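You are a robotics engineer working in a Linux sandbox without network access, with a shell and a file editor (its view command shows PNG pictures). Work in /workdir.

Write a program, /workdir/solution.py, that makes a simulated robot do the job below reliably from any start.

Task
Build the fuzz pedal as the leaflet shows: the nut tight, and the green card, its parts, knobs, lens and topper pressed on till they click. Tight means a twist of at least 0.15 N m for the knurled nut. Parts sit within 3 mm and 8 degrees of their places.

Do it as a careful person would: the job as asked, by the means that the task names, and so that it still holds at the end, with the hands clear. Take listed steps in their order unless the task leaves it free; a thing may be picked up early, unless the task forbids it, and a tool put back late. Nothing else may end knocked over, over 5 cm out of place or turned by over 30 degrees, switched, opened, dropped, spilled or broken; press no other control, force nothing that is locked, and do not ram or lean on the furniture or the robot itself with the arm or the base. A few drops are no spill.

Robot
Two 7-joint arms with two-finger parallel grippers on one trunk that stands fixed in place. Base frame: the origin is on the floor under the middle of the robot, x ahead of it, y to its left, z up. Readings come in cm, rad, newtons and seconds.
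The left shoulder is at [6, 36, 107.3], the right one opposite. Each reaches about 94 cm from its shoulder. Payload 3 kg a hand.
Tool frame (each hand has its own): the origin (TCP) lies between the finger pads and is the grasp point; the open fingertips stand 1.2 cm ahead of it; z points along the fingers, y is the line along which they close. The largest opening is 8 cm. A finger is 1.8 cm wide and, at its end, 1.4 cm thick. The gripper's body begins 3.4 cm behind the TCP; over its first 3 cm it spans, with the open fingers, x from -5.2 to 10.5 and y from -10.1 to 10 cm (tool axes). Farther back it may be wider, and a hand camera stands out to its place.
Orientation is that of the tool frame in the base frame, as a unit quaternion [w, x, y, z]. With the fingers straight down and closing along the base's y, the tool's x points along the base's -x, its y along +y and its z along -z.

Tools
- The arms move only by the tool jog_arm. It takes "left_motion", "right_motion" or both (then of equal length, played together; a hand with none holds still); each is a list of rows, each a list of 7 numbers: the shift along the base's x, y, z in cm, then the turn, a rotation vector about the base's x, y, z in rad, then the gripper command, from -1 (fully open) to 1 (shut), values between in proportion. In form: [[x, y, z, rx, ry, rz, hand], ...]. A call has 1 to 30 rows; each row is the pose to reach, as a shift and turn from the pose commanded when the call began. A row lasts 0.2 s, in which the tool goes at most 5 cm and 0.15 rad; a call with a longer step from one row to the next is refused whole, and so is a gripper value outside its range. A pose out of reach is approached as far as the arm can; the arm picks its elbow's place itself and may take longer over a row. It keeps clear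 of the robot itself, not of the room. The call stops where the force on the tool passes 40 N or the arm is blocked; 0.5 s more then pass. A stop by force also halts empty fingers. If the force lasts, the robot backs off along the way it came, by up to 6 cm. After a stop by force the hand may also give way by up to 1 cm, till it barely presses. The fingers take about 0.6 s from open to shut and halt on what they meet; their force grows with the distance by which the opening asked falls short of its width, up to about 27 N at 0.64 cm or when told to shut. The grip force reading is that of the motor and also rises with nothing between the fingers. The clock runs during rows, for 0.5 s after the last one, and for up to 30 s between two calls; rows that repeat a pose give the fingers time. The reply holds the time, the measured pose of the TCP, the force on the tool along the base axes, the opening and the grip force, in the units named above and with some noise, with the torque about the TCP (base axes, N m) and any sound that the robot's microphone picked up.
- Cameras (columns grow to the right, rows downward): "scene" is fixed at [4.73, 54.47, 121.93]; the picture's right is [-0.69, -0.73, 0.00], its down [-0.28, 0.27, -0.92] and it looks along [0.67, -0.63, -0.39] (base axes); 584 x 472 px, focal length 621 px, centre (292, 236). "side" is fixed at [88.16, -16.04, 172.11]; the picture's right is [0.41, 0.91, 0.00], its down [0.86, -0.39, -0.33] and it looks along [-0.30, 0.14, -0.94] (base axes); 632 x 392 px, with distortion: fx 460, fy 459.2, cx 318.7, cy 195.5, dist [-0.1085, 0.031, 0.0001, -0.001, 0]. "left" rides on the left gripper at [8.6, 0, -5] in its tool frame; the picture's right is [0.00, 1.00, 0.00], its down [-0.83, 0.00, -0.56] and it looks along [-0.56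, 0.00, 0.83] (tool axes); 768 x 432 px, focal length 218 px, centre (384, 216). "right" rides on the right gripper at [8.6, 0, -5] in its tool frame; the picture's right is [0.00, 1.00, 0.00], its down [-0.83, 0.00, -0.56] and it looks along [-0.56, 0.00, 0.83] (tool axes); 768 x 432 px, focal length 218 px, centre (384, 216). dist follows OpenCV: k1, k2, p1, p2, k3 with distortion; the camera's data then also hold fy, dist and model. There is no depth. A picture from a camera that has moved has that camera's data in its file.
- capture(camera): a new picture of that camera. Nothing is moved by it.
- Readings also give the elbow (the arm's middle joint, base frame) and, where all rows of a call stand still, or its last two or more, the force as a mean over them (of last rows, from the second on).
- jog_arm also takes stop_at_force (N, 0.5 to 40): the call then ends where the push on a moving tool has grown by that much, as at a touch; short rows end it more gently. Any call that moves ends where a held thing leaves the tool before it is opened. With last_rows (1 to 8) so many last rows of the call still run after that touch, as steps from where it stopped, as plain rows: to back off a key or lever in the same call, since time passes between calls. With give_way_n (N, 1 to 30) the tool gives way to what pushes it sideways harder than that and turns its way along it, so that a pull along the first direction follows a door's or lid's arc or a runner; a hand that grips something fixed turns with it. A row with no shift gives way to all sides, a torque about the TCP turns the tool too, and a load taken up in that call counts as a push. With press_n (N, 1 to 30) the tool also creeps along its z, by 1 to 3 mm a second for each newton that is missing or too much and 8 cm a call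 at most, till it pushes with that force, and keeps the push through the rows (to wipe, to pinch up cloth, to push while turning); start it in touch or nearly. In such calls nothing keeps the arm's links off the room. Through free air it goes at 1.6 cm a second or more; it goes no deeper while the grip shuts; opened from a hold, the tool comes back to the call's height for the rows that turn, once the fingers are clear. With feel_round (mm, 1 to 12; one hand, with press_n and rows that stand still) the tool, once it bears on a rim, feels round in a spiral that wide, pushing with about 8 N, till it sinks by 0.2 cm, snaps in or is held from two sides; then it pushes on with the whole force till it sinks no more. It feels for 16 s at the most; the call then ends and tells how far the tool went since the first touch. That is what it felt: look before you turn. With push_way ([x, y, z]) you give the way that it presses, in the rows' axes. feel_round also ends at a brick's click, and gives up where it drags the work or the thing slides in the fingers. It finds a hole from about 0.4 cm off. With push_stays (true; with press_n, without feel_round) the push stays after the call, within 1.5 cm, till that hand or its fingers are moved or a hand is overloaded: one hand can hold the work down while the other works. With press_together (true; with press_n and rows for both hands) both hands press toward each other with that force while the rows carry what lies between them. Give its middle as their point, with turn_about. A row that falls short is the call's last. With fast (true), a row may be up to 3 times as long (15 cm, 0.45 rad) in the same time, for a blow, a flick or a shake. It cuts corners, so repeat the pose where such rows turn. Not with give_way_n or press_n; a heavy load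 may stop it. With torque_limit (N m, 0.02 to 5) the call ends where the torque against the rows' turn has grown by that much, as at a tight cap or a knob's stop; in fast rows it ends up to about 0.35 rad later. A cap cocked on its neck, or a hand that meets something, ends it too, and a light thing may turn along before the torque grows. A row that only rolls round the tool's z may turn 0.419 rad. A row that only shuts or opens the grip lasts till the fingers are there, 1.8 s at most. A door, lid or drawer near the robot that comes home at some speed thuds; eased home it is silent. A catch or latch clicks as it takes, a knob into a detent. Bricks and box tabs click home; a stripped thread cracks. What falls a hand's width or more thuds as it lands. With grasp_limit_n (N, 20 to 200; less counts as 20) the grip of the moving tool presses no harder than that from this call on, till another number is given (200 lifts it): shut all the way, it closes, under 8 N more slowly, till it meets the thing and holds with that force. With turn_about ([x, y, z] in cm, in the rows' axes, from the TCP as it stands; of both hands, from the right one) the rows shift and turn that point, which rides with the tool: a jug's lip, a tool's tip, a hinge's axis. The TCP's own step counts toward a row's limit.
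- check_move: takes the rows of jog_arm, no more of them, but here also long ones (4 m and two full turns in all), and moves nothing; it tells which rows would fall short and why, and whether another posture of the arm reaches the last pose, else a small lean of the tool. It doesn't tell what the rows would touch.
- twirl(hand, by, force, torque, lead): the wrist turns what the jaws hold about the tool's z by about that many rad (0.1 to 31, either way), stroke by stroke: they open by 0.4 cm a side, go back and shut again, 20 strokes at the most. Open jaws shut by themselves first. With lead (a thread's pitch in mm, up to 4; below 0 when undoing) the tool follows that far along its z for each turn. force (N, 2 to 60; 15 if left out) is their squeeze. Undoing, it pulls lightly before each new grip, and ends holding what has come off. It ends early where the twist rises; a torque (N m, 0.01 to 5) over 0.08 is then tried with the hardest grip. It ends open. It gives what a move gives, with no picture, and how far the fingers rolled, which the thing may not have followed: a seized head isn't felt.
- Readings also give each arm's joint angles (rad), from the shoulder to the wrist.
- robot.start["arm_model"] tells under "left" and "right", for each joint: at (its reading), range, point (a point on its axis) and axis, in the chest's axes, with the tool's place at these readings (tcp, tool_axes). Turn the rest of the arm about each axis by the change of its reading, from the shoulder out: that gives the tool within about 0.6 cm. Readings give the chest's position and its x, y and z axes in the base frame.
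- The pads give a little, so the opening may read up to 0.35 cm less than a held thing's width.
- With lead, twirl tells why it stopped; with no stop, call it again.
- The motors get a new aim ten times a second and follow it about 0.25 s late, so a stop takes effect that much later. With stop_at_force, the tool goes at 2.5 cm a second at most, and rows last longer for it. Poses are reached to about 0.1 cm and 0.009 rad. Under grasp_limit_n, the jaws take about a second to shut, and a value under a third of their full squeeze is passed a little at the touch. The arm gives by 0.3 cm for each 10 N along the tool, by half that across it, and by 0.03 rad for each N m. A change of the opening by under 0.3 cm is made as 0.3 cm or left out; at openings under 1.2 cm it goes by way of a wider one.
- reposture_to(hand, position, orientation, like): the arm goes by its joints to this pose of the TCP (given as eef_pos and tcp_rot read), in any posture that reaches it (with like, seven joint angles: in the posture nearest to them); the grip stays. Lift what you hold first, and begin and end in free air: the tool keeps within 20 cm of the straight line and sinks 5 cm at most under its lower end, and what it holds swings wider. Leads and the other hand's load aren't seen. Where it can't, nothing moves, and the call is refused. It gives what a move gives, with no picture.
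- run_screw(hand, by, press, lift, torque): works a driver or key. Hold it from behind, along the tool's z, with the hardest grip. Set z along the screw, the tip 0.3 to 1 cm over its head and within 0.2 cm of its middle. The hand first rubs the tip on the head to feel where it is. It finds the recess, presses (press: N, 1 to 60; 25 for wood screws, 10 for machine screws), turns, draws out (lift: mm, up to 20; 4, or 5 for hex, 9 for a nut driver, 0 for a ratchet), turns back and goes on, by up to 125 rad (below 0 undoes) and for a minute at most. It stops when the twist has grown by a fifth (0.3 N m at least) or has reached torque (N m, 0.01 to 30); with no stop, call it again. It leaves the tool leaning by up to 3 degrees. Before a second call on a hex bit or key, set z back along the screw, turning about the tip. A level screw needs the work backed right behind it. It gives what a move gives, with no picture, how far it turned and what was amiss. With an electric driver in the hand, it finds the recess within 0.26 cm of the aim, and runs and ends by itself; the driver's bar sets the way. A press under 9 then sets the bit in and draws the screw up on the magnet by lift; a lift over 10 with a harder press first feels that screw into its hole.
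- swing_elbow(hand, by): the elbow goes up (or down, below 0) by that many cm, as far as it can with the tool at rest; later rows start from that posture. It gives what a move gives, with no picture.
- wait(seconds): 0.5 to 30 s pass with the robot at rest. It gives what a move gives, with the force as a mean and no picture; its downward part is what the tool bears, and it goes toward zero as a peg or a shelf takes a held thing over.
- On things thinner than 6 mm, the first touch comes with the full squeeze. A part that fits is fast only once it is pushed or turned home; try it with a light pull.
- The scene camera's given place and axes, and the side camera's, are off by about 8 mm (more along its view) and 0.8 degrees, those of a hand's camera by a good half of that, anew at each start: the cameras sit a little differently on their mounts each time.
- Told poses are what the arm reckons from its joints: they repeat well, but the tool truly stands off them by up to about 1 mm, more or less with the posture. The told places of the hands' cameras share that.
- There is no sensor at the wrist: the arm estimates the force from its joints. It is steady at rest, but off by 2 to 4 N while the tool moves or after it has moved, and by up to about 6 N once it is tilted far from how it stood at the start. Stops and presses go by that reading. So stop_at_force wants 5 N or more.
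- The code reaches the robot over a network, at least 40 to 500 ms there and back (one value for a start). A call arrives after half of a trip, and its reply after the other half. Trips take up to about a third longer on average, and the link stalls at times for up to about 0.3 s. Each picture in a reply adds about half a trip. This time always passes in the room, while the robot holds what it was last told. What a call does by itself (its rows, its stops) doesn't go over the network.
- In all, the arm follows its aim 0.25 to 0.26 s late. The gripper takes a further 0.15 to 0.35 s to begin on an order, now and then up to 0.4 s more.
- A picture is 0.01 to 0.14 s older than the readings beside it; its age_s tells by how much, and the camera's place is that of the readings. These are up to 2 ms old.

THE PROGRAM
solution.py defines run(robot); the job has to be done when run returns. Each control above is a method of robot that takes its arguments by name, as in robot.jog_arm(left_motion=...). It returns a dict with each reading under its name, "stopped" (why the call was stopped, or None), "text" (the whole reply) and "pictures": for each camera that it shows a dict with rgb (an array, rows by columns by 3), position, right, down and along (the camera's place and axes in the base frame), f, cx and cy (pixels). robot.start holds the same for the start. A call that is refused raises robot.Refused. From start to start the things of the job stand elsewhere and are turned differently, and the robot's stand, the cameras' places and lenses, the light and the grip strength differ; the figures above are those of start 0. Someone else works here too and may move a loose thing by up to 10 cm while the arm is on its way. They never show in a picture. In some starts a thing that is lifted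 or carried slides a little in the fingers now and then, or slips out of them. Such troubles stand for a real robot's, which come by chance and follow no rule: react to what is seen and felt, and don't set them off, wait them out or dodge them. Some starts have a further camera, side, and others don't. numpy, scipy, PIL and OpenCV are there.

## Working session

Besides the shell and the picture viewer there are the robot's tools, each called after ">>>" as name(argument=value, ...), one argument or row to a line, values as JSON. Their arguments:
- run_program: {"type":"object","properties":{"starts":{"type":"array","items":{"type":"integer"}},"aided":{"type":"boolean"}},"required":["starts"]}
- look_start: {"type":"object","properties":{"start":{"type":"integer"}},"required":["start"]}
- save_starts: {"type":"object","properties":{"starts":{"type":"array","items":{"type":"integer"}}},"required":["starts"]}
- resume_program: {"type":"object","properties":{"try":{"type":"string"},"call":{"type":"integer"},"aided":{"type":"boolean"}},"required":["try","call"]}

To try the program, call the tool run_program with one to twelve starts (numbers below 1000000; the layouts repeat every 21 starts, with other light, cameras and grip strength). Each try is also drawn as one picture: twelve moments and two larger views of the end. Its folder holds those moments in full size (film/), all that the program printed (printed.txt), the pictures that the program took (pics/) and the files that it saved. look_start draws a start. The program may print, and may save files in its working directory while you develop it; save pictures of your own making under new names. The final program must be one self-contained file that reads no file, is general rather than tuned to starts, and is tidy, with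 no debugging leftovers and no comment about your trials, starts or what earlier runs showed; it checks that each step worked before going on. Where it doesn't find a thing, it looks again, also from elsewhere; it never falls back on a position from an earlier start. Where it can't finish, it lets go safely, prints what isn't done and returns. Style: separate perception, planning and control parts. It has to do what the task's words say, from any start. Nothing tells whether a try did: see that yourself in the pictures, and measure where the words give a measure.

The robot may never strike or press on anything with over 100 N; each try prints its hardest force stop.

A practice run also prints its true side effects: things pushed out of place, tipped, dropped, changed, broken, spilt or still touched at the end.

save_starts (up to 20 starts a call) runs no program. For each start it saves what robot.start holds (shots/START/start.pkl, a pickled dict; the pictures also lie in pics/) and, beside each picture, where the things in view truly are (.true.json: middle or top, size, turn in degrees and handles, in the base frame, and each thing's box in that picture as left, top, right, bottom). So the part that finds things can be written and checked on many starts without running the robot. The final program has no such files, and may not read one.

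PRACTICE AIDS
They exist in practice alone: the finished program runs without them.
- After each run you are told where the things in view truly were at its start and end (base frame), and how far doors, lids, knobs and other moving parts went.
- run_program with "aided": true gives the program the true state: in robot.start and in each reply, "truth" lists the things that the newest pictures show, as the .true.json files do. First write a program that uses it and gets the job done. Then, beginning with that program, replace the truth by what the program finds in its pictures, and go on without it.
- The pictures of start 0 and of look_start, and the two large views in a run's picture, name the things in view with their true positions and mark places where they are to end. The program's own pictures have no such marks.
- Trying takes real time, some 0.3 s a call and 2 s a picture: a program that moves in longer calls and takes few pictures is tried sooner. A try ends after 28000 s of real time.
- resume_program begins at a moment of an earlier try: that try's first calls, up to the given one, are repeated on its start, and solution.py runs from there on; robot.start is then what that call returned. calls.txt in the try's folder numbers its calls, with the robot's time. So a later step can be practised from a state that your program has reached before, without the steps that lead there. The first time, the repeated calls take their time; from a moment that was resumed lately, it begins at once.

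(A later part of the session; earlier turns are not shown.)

```bash
cd /workdir; wc -l src/*.py dev/*.py
```

```text
    13 src/00_head.py
   158 src/10_geometry.py
    62 src/20_hand.py
   224 src/30_kit.py
    37 src/35_relief.py
   251 src/40_view.py
   196 src/45_match.py
   179 src/50_bench.py
   111 src/60_room.py
   219 src/65_moves.py
   113 src/70_control.py
   350 src/80_job.py
    57 dev/ba.py
     5 dev/build.py
    25 dev/cases.py
    47 dev/collect.py
    47 dev/collect_last.py
    31 dev/core0.py
    62 dev/dims.py
     6 dev/ed.py
    81 dev/fing.py
    73 dev/fing2.py
    16 dev/knobset.py
    81 dev/lib0.py
    66 dev/mock.py
     8 dev/mont.py
    23 dev/mounts.py
    16 dev/probe.py
    26 dev/probe_posture.py
     8 dev/probe_stuck.py
    20 dev/probe_twirl.py
    17 dev/replay_survey.py
    62 dev/src.py
    28 dev/sum.py
    23 dev/t_cases.py
    38 dev/t_match.py
    44 dev/t_mount.py
    27 dev/t_mount2.py
    30 dev/t_plan.py
    23 dev/t_rank.py
    20 dev/t_stock.py
    78 dev/trace.py
  3001 total
```

```bash
cd /workdir; cat src/00_head.py src/10_geometry.py src/20_hand.py
```

```text
"""Builds the fuzz pedal as its leaflet shows.

The file has five parts: geometry, the models of the hand and the kit, perception, planning and control.
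The job itself, step by step, stands at the end.
"""
from contextlib import suppress
from functools import cached_property, lru_cache
from itertools import islice, product

import cv2
import numpy as np
from scipy.spatial.transform import Rotation

# ---------------------------------------------------------------------------
# Geometry (cm and radians; the hand's yaw and pitch are in degrees)
# ---------------------------------------------------------------------------

X, Y, Z = np.eye(3)


def turn(vector):
    return Rotation.from_rotvec(vector).as_matrix()


def spin(degrees, axis=Z):
    return turn(np.radians(degrees) * np.asarray(axis, float))


def unit(v):
    return v / np.linalg.norm(v, axis=-1, keepdims=True)


def heading(v):
    return np.degrees(np.arctan2(v[1], v[0]))


def wrap(degrees, period=360):
    return (degrees + period / 2) % period - period / 2


def angle_between(a, b):
    return np.degrees(np.arccos(np.clip(np.dot(unit(a), unit(b)), -1, 1)))


def degrees_apart(first, second):
    return np.degrees(np.arccos(np.clip((np.trace(first @ second.T) - 1) / 2, -1, 1)))


@lru_cache(maxsize=4096)
def tool_axes(yaw, pitch=0.0):
    """Fingers down and closing level; a positive pitch raises the hand's camera."""
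    return spin(yaw) @ spin(pitch, Y) @ np.diag([-1.0, 1.0, -1.0])


class Pose:
    """A rigid frame. Calling it takes points from that frame to the outer one."""

    def __init__(self, pos=(0, 0, 0), rot=np.eye(3)):
        self.pos, self.rot = np.array(pos, float), rot

    def __call__(self, points):
        return np.asarray(points, float) @ self.rot.T + self.pos

    def __matmul__(self, other):
        return Pose(self(other.pos), self.rot @ other.rot)

    def local(self, points):
        return (np.asarray(points, float) - self.pos) @ self.rot

    def inverse(self):
        return Pose(-self.pos @ self.rot, self.rot.T)

    def shifted(self, by):
        return Pose(self.pos + by, self.rot)

    @property
    def yaw(self):
        return heading(self.rot[:, 0])

    @property
    def tilt(self):
        return angle_between(self.rot[:, 2], Z)


def rectangle(length, width, x=0.0, y=0.0):
    return np.array([[1, 1], [-1, 1], [-1, -1], [1, -1]]) * [length / 2, width / 2] + [x, y]


def circle(diameter, x=0.0, y=0.0, sides=20):
    a = np.arange(sides) * 2 * np.pi / sides
    return np.column_stack([np.cos(a), np.sin(a)]) * diameter / 2 + [x, y]


def lifted(outline, z):
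    return np.column_stack([outline, np.full(len(outline), z)])


class Shape:
    """A thing's model: convex prisms, which block the view and the hand, and samples along its edges."""

    def __init__(self, spacing=0.25):
        self.spacing = spacing
        self.corners, self.planes = [], []
        self.samples = np.zeros((0, 13))  # point, tangent, both faces' normals, seen only as an outline

    def line(self, a, b, face=Z, other=None, smooth=False):
        a, b = np.array(a, float), np.array(b, float)
        n = max(1, int(round(np.linalg.norm(b - a) / self.spacing)))
        points = a + np.outer((np.arange(n) + 0.5) / n, b - a)
        rest = np.concatenate([unit(b - a), face, face if other is None else other, [smooth]])
        self.samples = np.vstack([self.samples, np.column_stack([points, np.tile(rest, (n, 1))])])
        return self

    def mark(self, outline, z, face=Z):
        """A flat figure, such as a hole's rim or a printed patch."""
        points = lifted(outline, z)
        for a, b in zip(points, np.roll(points, -1, 0)):
            self.line(a, b, face)
        return self

    def prism(self, outline, z0, z1, edges="top sides foot"):
        low, high = lifted(outline, z0), lifted(outline, z1)
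        walls = unit(np.cross(np.roll(low, -1, 0) - low, Z))
        normals = np.vstack([walls, Z, -Z])
        self.corners.append(np.vstack([low, high]))
        self.planes.append(np.column_stack([normals, np.append((walls * low).sum(1), [z1, -z0])]))
        for i in range(len(low)):
            j = (i + 1) % len(low)
            if "top" in edges:
                self.line(high[i], high[j], Z, walls[i])
            if "foot" in edges:
                self.line(low[i], low[j], -Z, walls[i])
            if "sides" in edges:
                self.line(low[i], high[i], walls[i - 1], walls[i], smooth=len(low) > 4)
        return self

    def joined(self, other, pose, edges=True):
        """Takes in another shape, which stands at a pose in this one's frame."""
        for corners, planes in zip(other.corners, other.planes):
            normals = planes[:, :3] @ pose.rot.T
            self.corners.append(pose(corners))
            self.planes.append(np.column_stack([normals, planes[:, 3] + normals @ pose.pos]))
        if edges:
            s = other.samples
            turned = [s[:, i:i + 3] @ pose.rot.T for i in (3, 6, 9)]
            self.samples = np.vstack([self.samples, np.column_stack([pose(s[:, :3]), *turned, s[:, 12]])])
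        return self

    def facing(self, eye):
        """The samples turned toward an eye."""
        s = self.samples
        toward = eye - s[:, :3]
        first, second = (s[:, 6:9] * toward).sum(1) > 0, (s[:, 9:12] * toward).sum(1) > 0
        return s[np.where(s[:, 12] > 0, first != second, first | second)]

    def hides(self, eye, points, margin=-0.02):
        """Which points lie behind one of the prisms, seen from an eye."""
        hidden = np.zeros(len(points), bool)
        if len(points) == 0:
            return hidden
        low, high = np.minimum(points.min(0), eye), np.maximum(points.max(0), eye)
        for planes, corners in zip(self.planes, self.corners):
            if (corners.min(0) > high).any() or (corners.max(0) + margin < low).any():
                continue
            room = planes[:, 3] + margin - planes[:, :3] @ eye
            rate = (points - eye) @ planes[:, :3].T
            t = room / np.where(np.abs(rate) < 1e-9, 1e-9, rate)
            enter = np.where(rate < 0, t, 0).max(1)
            leave = np.where(rate >= 0, t, 0.995).min(1)
            hidden |= enter < np.minimum(leave, 0.995)
        return hidden
# ---------------------------------------------------------------------------
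# Model of the hand (tool frame)
# ---------------------------------------------------------------------------

SHOULDERS = {"left": np.array([6.0, 36.0, 107.3]), "right": np.array([6.0, -36.0, 107.3])}
CAMERA_MOUNT = Pose([8.62, 0.0, -5.05], spin(-34.2, Y) @ spin(90))
FINGERTIP = 1.22

# Cuts through a finger and through the rest of the hand: z, x from and to, y from and to.
FINGER_CUTS = [(FINGERTIP, -0.88, 0.88, 0.0, 1.35), (-0.55, -0.9, 0.9, 0.0, 1.5),
               (-2.1, -1.03, 1.03, 0.0, 2.6), (-3.5, -1.05, 1.05, 0.0, 2.6)]
BODY_CUTS = [[(-3.45, -1.6, 1.6, -9.7, 9.7), (-3.9, -2.3, 2.3, -10.1, 10.1), (-10.0, -3.2, 3.2, -10.4, 10.4)],
             [(-4.6, -5.3, 0.0, -1.8, 1.8), (-10.0, -5.3, 0.0, -1.8, 1.8)],
             [(-4.8, 7.0, 9.5, -1.4, 1.4), (-7.0, 4.0, 11.3, -1.4, 1.4), (-10.0, 2.0, 9.5, -1.4, 1.4)],
             [(-10.0, -5.5, 5.5, -5.5, 5.5), (-28.0, -6.5, 6.5, -6.5, 6.5)]]

# Straight edges of a shut finger, and of the gripper's body, that the hand's own camera sees.
FINGER_EDGES = np.array([[[0.687, -0.596, 1.077], [0.631, -0.147, 1.112]],
                         [[0.917, -1.415, 0.91], [0.932, -1.426, -0.301]],
                         [[0.902, -0.927, 0.802], [0.923, -0.928, -0.365]],
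                         [[0.937, -1.573, -0.669], [1.029, -2.288, -1.882]],
                         [[1.061, -2.524, -2.219], [1.062, -2.53, -3.07]],
                         [[0.804, -0.789, -0.645], [-0.409, -0.79, -0.642]],
                         [[-0.879, -0.774, -0.596], [-0.904, -1.184, -1.36]]])
BODY_EDGE = np.array([[1.568, -6.0, -3.505], [1.568, 6.0, -3.505]])


def cut_corners(cut):
    z, x0, x1, y0, y1 = cut
    return np.array([[x0, y0, z], [x1, y0, z], [x1, y1, z], [x0, y1, z]])


def both_fingers(points, opening):
    moved = points + Y * opening / 2
    return moved, moved * [1, -1, 1]


def skin(cuts, spacing):
    """Points spread over the sides and the tip of a body given by its cuts."""
    def spread(a, b):
        return np.linspace(a, b, 2 + int(np.abs(b - a).max() / spacing))

    rings = [cut_corners(c) for c in cuts]
    points = [spread(a, b) for a, b in zip(spread(rings[0][0], rings[0][1]), spread(rings[0][3], rings[0][2]))]
    for first, second in zip(rings, rings[1:]):
        for ring in np.linspace(first, second, 2 + int(abs(second[0, 2] - first[0, 2]) / (2 * spacing)))[1:]:
            points += [spread(ring[i - 1], ring[i])[1:] for i in range(4)]
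    return np.vstack(points)


FINGER_SKIN = skin(FINGER_CUTS, 0.22)
BODY_SKIN = np.vstack([skin(cuts, 0.7 if cuts[0][0] > -10 else 2.0) for cuts in BODY_CUTS])


@lru_cache(maxsize=32)
def hand_edges(opening):
    shape = Shape(0.12)
    for edge in FINGER_EDGES * [1, -1, 1]:
        for a, b in both_fingers(edge, opening):
            shape.line(a, b, X)
    shape.spacing = 0.5
    return shape.line(*BODY_EDGE, X)
```

```bash
cd /workdir; cat src/30_kit.py src/35_relief.py
```

```text
# ---------------------------------------------------------------------------
# Models of the kit. The pedal's x runs from the switch to the pots; its heights count from the mat.
# ---------------------------------------------------------------------------

TABLE_Z, MAT_Z = 75.0, 76.0
MAT_SIZE = np.array([21.0, 66.0])
BACK_X = 13.2  # from the mat's middle to where the leaflet may begin
POSTS = [(5.6, -2.0), (5.6, 2.0), (-5.6, -2.0), (-5.6, 2.0)]
POTS = [(4.6, -1.4), (4.6, 1.4), (2.0, 0.0)]
LAMP, SWITCH = (-1.0, 0.0), (-4.2, 0.0)
SOCKETS = {"red capacitor": (0.32, -1.73), "yellow capacitor": (-2.09, -1.73), "chip": (-1.0, 1.54)}
PLATE_Z, CARD_Z, COVER_Z = 0.3, 2.2, 4.0


def rim_points(outline, spacing):
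    """Points along an outline, and the outward normal at each."""
    points, normals = [], []
    for a, b in zip(outline, np.roll(outline, -1, 0)):
        row = np.linspace(a, b, 2 + int(np.linalg.norm(b - a) / spacing))[:-1]
        points.append(row)
        normals.append(np.tile(unit((b - a)[::-1] * [1, -1]), (len(row), 1)))
    return np.vstack(points), np.vstack(normals)


class Kind:
    """A sort of part. Its frame lies in its middle; x is its length or pointer, z is up once it is fitted.

    A keyed part has a front; a blank one has a top that does not show.
    """

    def __init__(self, name, size, tint, count=1, round_=False, keyed=False, either_way_up=False, blank=False):
        self.name, self.size, self.tint, self.count = name, np.array(size, float), tint, count
        self.round, self.keyed, self.either_way_up, self.blank = round_, keyed, either_way_up, blank
        self.half = self.size[2] / 2
        self.radius = np.linalg.norm(self.size[1:] if round_ else self.size) / 2
        self.outline = circle(size[0], sides=16) if round_ else rectangle(*size[:2])
        self.press = (self.half * Z, 0.0)  # where fingertips push it home, and how far apart they are
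        self.probes = {}
        spacing = 0.15 * max(self.size) ** 0.5
        self.shape = Shape(spacing)
        rim = rim_points(self.outline, spacing)[0]
        self.skin = np.vstack([lifted(rim, z) for z in np.linspace(-self.half, self.half, 2 + int(size[2] / spacing))]
                              + [lifted(rim[::2] * share, z) for share in (0.25, 0.5, 0.75) for z in (-self.half, self.half)])

    def uprightness(self, rot):
        return abs(rot[2, 2]) if self.either_way_up else rot[2, 2]

    def twin(self, rot, like):
        """Of the turns in which the part looks as it does in this one, the one nearest to another."""
        rolled = self.round and abs(rot[2, 2]) < 0.3
        flips = [np.eye(3)] + [spin(180, X)] * int(self.blank or self.either_way_up or rolled)
        spins = [0] if self.keyed and not rolled else range(0, 360, 5 if self.round else 180)
        return max((rot @ flip @ spin(angle) for flip in flips for angle in spins), key=lambda r: np.sum(r * like))

    def solid(self, edges="top sides foot"):
        self.shape.prism(self.outline, -self.half, self.half, edges)
        return self

    def bored(self, diameter, ends=(-1, 1)):
        for end in ends:
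            self.shape.mark(circle(diameter, sides=12), end * self.half, end * Z)
        return self

    def paint(self, tint, points, normals):
        """Spots whose colour is known."""
        rows = np.column_stack([points, np.broadcast_to(normals, np.shape(points))])
        self.probes[tint] = np.vstack([self.probes.get(tint, rows[:0]), rows])
        return self

    def paint_ends(self, outline, tint=None):
        for end in (-1, 1):
            self.paint(tint or self.tint, lifted(outline, end * self.half), end * Z)
        return self

    def painted(self, share=0.5):
        """Gives the part its colour all round: on the walls, and on a ring on each end."""
        following = np.roll(self.outline, -1, 0)
        for a, b in list(zip(self.outline, following))[::2 if self.round else 1]:
            spots = np.linspace(a, b, 3 if self.round else 4)[1:-1]
            self.paint(self.tint, np.vstack([lifted(spots, z * self.half) for z in (-0.4, 0.4)]),
                       unit(np.append((b - a)[::-1] * [1, -1], 0)))
        return self.paint_ends(share * (self.outline[1::2] if self.round else rim_points(self.outline, self.size[1])[0]))


POINTER_Z = 0.82


def make_knob():
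    kind = Kind("knob", (1.86, 1.86, 1.47), "black", 3, round_=True, keyed=True).solid().bored(0.62, [-1]).painted(0.72)
    kind.shape.mark(rectangle(0.7, 0.2, 0.5), POINTER_Z)
    return kind.paint("light", [[x, 0, POINTER_Z] for x in (0.35, 0.5, 0.65)], Z)


def make_washer(name, diameter, bore, height):
    kind = Kind(name, (diameter, diameter, height), "light", round_=True, either_way_up=True).solid().bored(bore)
    kind.press = (kind.half * Z, 1.7)
    return kind.paint_ends(circle(1.9, sides=8))


def make_chip():
    kind = Kind("chip", (1.98, 0.8, 0.82), "black", keyed=True).solid(edges="")
    body = Shape(0.15).prism(rectangle(1.97, 0.65), 0.0, 0.4, "top sides").mark(circle(0.37, 0.73, sides=8), 0.43)
    for side in (-1, 1):
        body.line([0.985 * side, -0.3, 0], [0.985 * side, 0.3, 0], side * X, -Z)
        for x in np.linspace(-0.95, 0.95, 16):  # the edges of the pins
            body.line([x, 0.39 * side, -0.2], [x, 0.39 * side, 0.0], side * Y)
        kind.paint("black", [[x, 0.33 * side, 0.31] for x in (-0.6, 0, 0.6)], side * Y)
        kind.paint("black", [[0.98 * side, y, 0.2] for y in (-0.12, 0.12)], side * X)
    kind.shape.samples = body.samples
    kind.paint("black", [[x, y, 0.4] for x in (-0.75, -0.25, 0.25) for y in (-0.13, 0.13)], Z)
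    kind.paint("black", [[x, 0, 0.0] for x in (-0.6, 0, 0.6)], -Z)
    return kind.paint("light", [[0.73, 0, 0.43]], Z)


def make_battery():
    kind = Kind("battery", (4.62, 2.58, 1.7), "blue", keyed=True, either_way_up=True).solid()
    seam = Shape(0.3).prism(rectangle(2, 2.58, 0.08), -kind.half, kind.half).samples
    kind.shape.samples = np.vstack([kind.shape.samples, seam[seam[:, 0] > 1.07]])
    kind.paint_ends(rectangle(1.6, 1.9, -0.2)).paint_ends(rectangle(0.4, 1.6, 1.7), "light")
    kind.paint_ends(rectangle(1.6, 1.9, -0.2), "navy")
    for side in (-1, 1):
        kind.paint("blue", [[x, 1.29 * side, 0] for x in (-1.6, -0.6, 0.4)], side * Y)
        kind.paint("light", [[1.7, 1.29 * side, 0]], side * Y)
    return kind


def make_card():
    kind = Kind("card", (12.2, 5.0, 0.16), "green", keyed=True).solid("top")
    shape, face = kind.shape, kind.half
    shape.spacing = 0.2
    for post in POSTS:
        shape.mark(circle(0.59, *post, 10), face)
    for pot in POTS:
        shape.prism(circle(1.63, *pot), face, 1.52, "top").prism(circle(0.59, *pot, 12), 1.52, 2.82, "sides")
    for name, socket in SOCKETS.items():
        shape.prism(rectangle(2.3 if name == "chip" else 2.05, 1.09, *socket), face, 0.42, "top")
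    shape.prism(circle(0.51, *LAMP, 12), face, 2.62, "sides").prism(rectangle(1.78, 1.78, *SWITCH), face, 1.51, "top")
    shape.prism(circle(1.21, *SWITCH), 1.51, 2.92, "sides").prism(circle(0.87, *SWITCH), 2.92, 3.7, "top")
    kind.press = (np.array([*LAMP, 0.42]), 2.0)
    kind.paint("green", lifted([(x, 2.2) for x in (-4, -2.8, 1, 2.5)] + [(0.3, -0.5), (-2.3, 0), (3.2, -2.2)], face), Z)
    return kind.paint("light", lifted(np.array(POTS) + [0, 0.55], 1.52), Z)


def make_cover():
    kind = Kind("cover", (13.0, 5.8, 3.7), "orange", keyed=True).solid().painted(0.85)
    kind.shape.spacing = 0.2
    holes = [(pot, 0.78) for pot in POTS] + [(LAMP, 0.66), (SWITCH, 1.35)]
    for place, diameter in holes:
        kind.shape.mark(circle(diameter, *place, 12), kind.half)
    return kind.paint("black", lifted([place for place, _ in holes], kind.half), Z)


KINDS = {kind.name: kind for kind in [
    Kind("spacer", (1.0, 1.0, 1.9), "light", 4, round_=True, either_way_up=True).solid().bored(0.56).painted(0.78),
    make_battery(),
    make_card(),
    Kind("yellow capacitor", (1.78, 0.78, 1.19), "yellow", blank=True).solid().painted(),
    Kind("red capacitor", (1.78, 0.78, 1.19), "red", blank=True).solid().painted(),
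    make_chip(),
    make_cover(),
    make_washer("washer", 2.44, 1.3, 0.29),
    make_washer("nut", 2.6, 1.25, 0.78),
    make_knob(),
    Kind("topper", (2.22, 2.22, 1.02), "green", round_=True).solid().bored(0.95, [-1]).painted(0.7),
    Kind("lens", (1.3, 1.3, 1.04), "red", round_=True).solid().bored(0.55, [-1]).painted(0.7)]}


def make_mat():
    """The mat with the rests that are fixed on it."""
    shape = Shape(1.0).prism(rectangle(*MAT_SIZE), TABLE_Z - MAT_Z, 0, "top")
    shape.prism(rectangle(3.0, 1.8, 6.2, -8.5), 0, 0.6, "").prism(circle(1.8, 5.8, -21.5), 0, 0.9, "")
    for x in (-3.0, 3.0):
        shape.prism(rectangle(0.8, 3.2, x, 19.2), 0, 0.9, "")
    for x, y in product((-1.8, -6.6), (25.5, 30.1)):
        shape.prism(circle(0.4, x, y, 8), 0, 0.75, "")
    return shape


def make_nest():
    """The wooden frame with the pedal's base in it."""
    shape = Shape().prism(rectangle(14.7, 7.5), 0, PLATE_Z, "top").mark(rectangle(13.06, 5.86), PLATE_Z)
    for post in POSTS:
        shape.prism(circle(0.47, *post, 12), PLATE_Z, 2.7, "sides")
    for end, side in product((-1, 1), repeat=2):
        shape.prism(rectangle(1.55, 0.2, 2.0 * end, 1.5 * side), PLATE_Z, 0.9, "")
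        shape.prism(rectangle(1.8, 0.2, 3.7 * end, 2.6 * side), PLATE_Z, 0.75, "")
        shape.prism(rectangle(0.2, 1.6, 2.68 * end, 0.8 * side), PLATE_Z, 0.9, "")
    return shape


MAT, NEST = make_mat(), make_nest()


class Seat:
    """A place in the pedal. Its heights are those of the part's underside.

    The part meets the pedal at entry, sinks to rest by itself, and, if it has to be made fast, goes on to home.
    Within slack above rest, it has found the way in; feel is how widely (mm) the hand may have to feel for that.
    A part too thin for the fingers to follow it all the way is let go at release.
    """

    def __init__(self, name, place, entry, rest, home=None, slack=None, feel=3, release=None):
        self.kind, self.place, self.feel = KINDS[name], place, feel
        self.entry, self.rest, self.home, self.slack = entry, rest, home, slack or (entry - rest) / 2
        self.release = release or rest

    def pose(self, height):
        return Pose([*self.place, height + self.kind.half])

    def holds(self, pose):
        """Whether a part at this pose, in the pedal's frame, sits here the right way round."""
        kind, off = self.kind, pose.pos - self.pose(self.rest).pos
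        askew = abs(wrap(pose.yaw, 360 if kind.keyed else 180)) * (kind.keyed or not kind.round)
        return (np.linalg.norm(off[:2]) < 0.25 and off[2] < max(0.25, self.slack)
                and kind.uprightness(pose.rot) > 0.99 and askew < 5)


SEATS = ([Seat("spacer", post, 2.75, PLATE_Z, feel=4) for post in POSTS]
         + [Seat("battery", (-0.1, 0), 0.95, PLATE_Z), Seat("card", (0, 0), 2.75, 2.3, CARD_Z)]
         + [Seat(name, socket, 2.7, 2.5, 2.36, feel=2) for name, socket in SOCKETS.items()]
         + [Seat("cover", (0, 0), 2.7, PLATE_Z, slack=0.2), Seat("washer", SWITCH, 6.0, COVER_Z, slack=0.6, release=4.3),
            Seat("nut", SWITCH, 6.0, 4.9, 4.3, slack=0.15)]
         + [Seat("knob", pot, 5.1, 4.3, 4.1) for pot in POTS]
         + [Seat("topper", SWITCH, 6.0, 5.5, 5.3), Seat("lens", LAMP, 4.9, 4.1, COVER_Z)])
class Relief:
    """A height map of a rectangle of the bench. Nothing is taken to be hollow below."""

    def __init__(self, centre, reach, cell):
        self.corner, self.cell = np.asarray(centre)[:2] - reach, cell
        rows, columns = np.round(2 * np.broadcast_to(reach, 2) / cell).astype(int) + 1
        self.heights = np.full((rows, columns), TABLE_Z, np.float32)

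    def add(self, shape, pose):
        for corners in shape.corners:
            points = pose(corners)
            cells = (points[:, :2] - self.corner) / self.cell
            low = np.maximum(np.floor(cells.min(0)).astype(int), 0)
            high = np.maximum(np.ceil(cells.max(0)).astype(int) + 1, 0)
            patch = self.heights[low[0]:high[0], low[1]:high[1]]
            if patch.size:
                inside = np.zeros(patch.shape, np.uint8)
                cv2.fillConvexPoly(inside, cv2.convexHull(np.round((cells - low)[:, ::-1] * 16).astype(np.int32)), 1, shift=4)
                np.maximum(patch, inside * np.float32(points[:, 2].max()), out=patch)
        return self

    def widened(self, margin):
        size = 2 * round(margin / self.cell) + 1
        return cv2.dilate(self.heights, cv2.getStructuringElement(cv2.MORPH_ELLIPSE, (size, size)))

    def cells(self, points):
        cells = ((points[..., :2] - self.corner) / self.cell + 0.5).astype(np.int32)
        rows, columns = self.heights.shape
        return np.clip(cells[..., 0], 0, rows - 1), np.clip(cells[..., 1], 0, columns - 1)

    def at(self, points, heights=None):
        return (self.heights if heights is None else heights)[self.cells(points)]

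    def lifts(self, points, maps):
        """For each of some maps like this one, how far the points have to rise to lie above it."""
        cells = self.cells(points)
        return np.array([(heights[cells] - points[:, 2]).max() for heights in maps])
```

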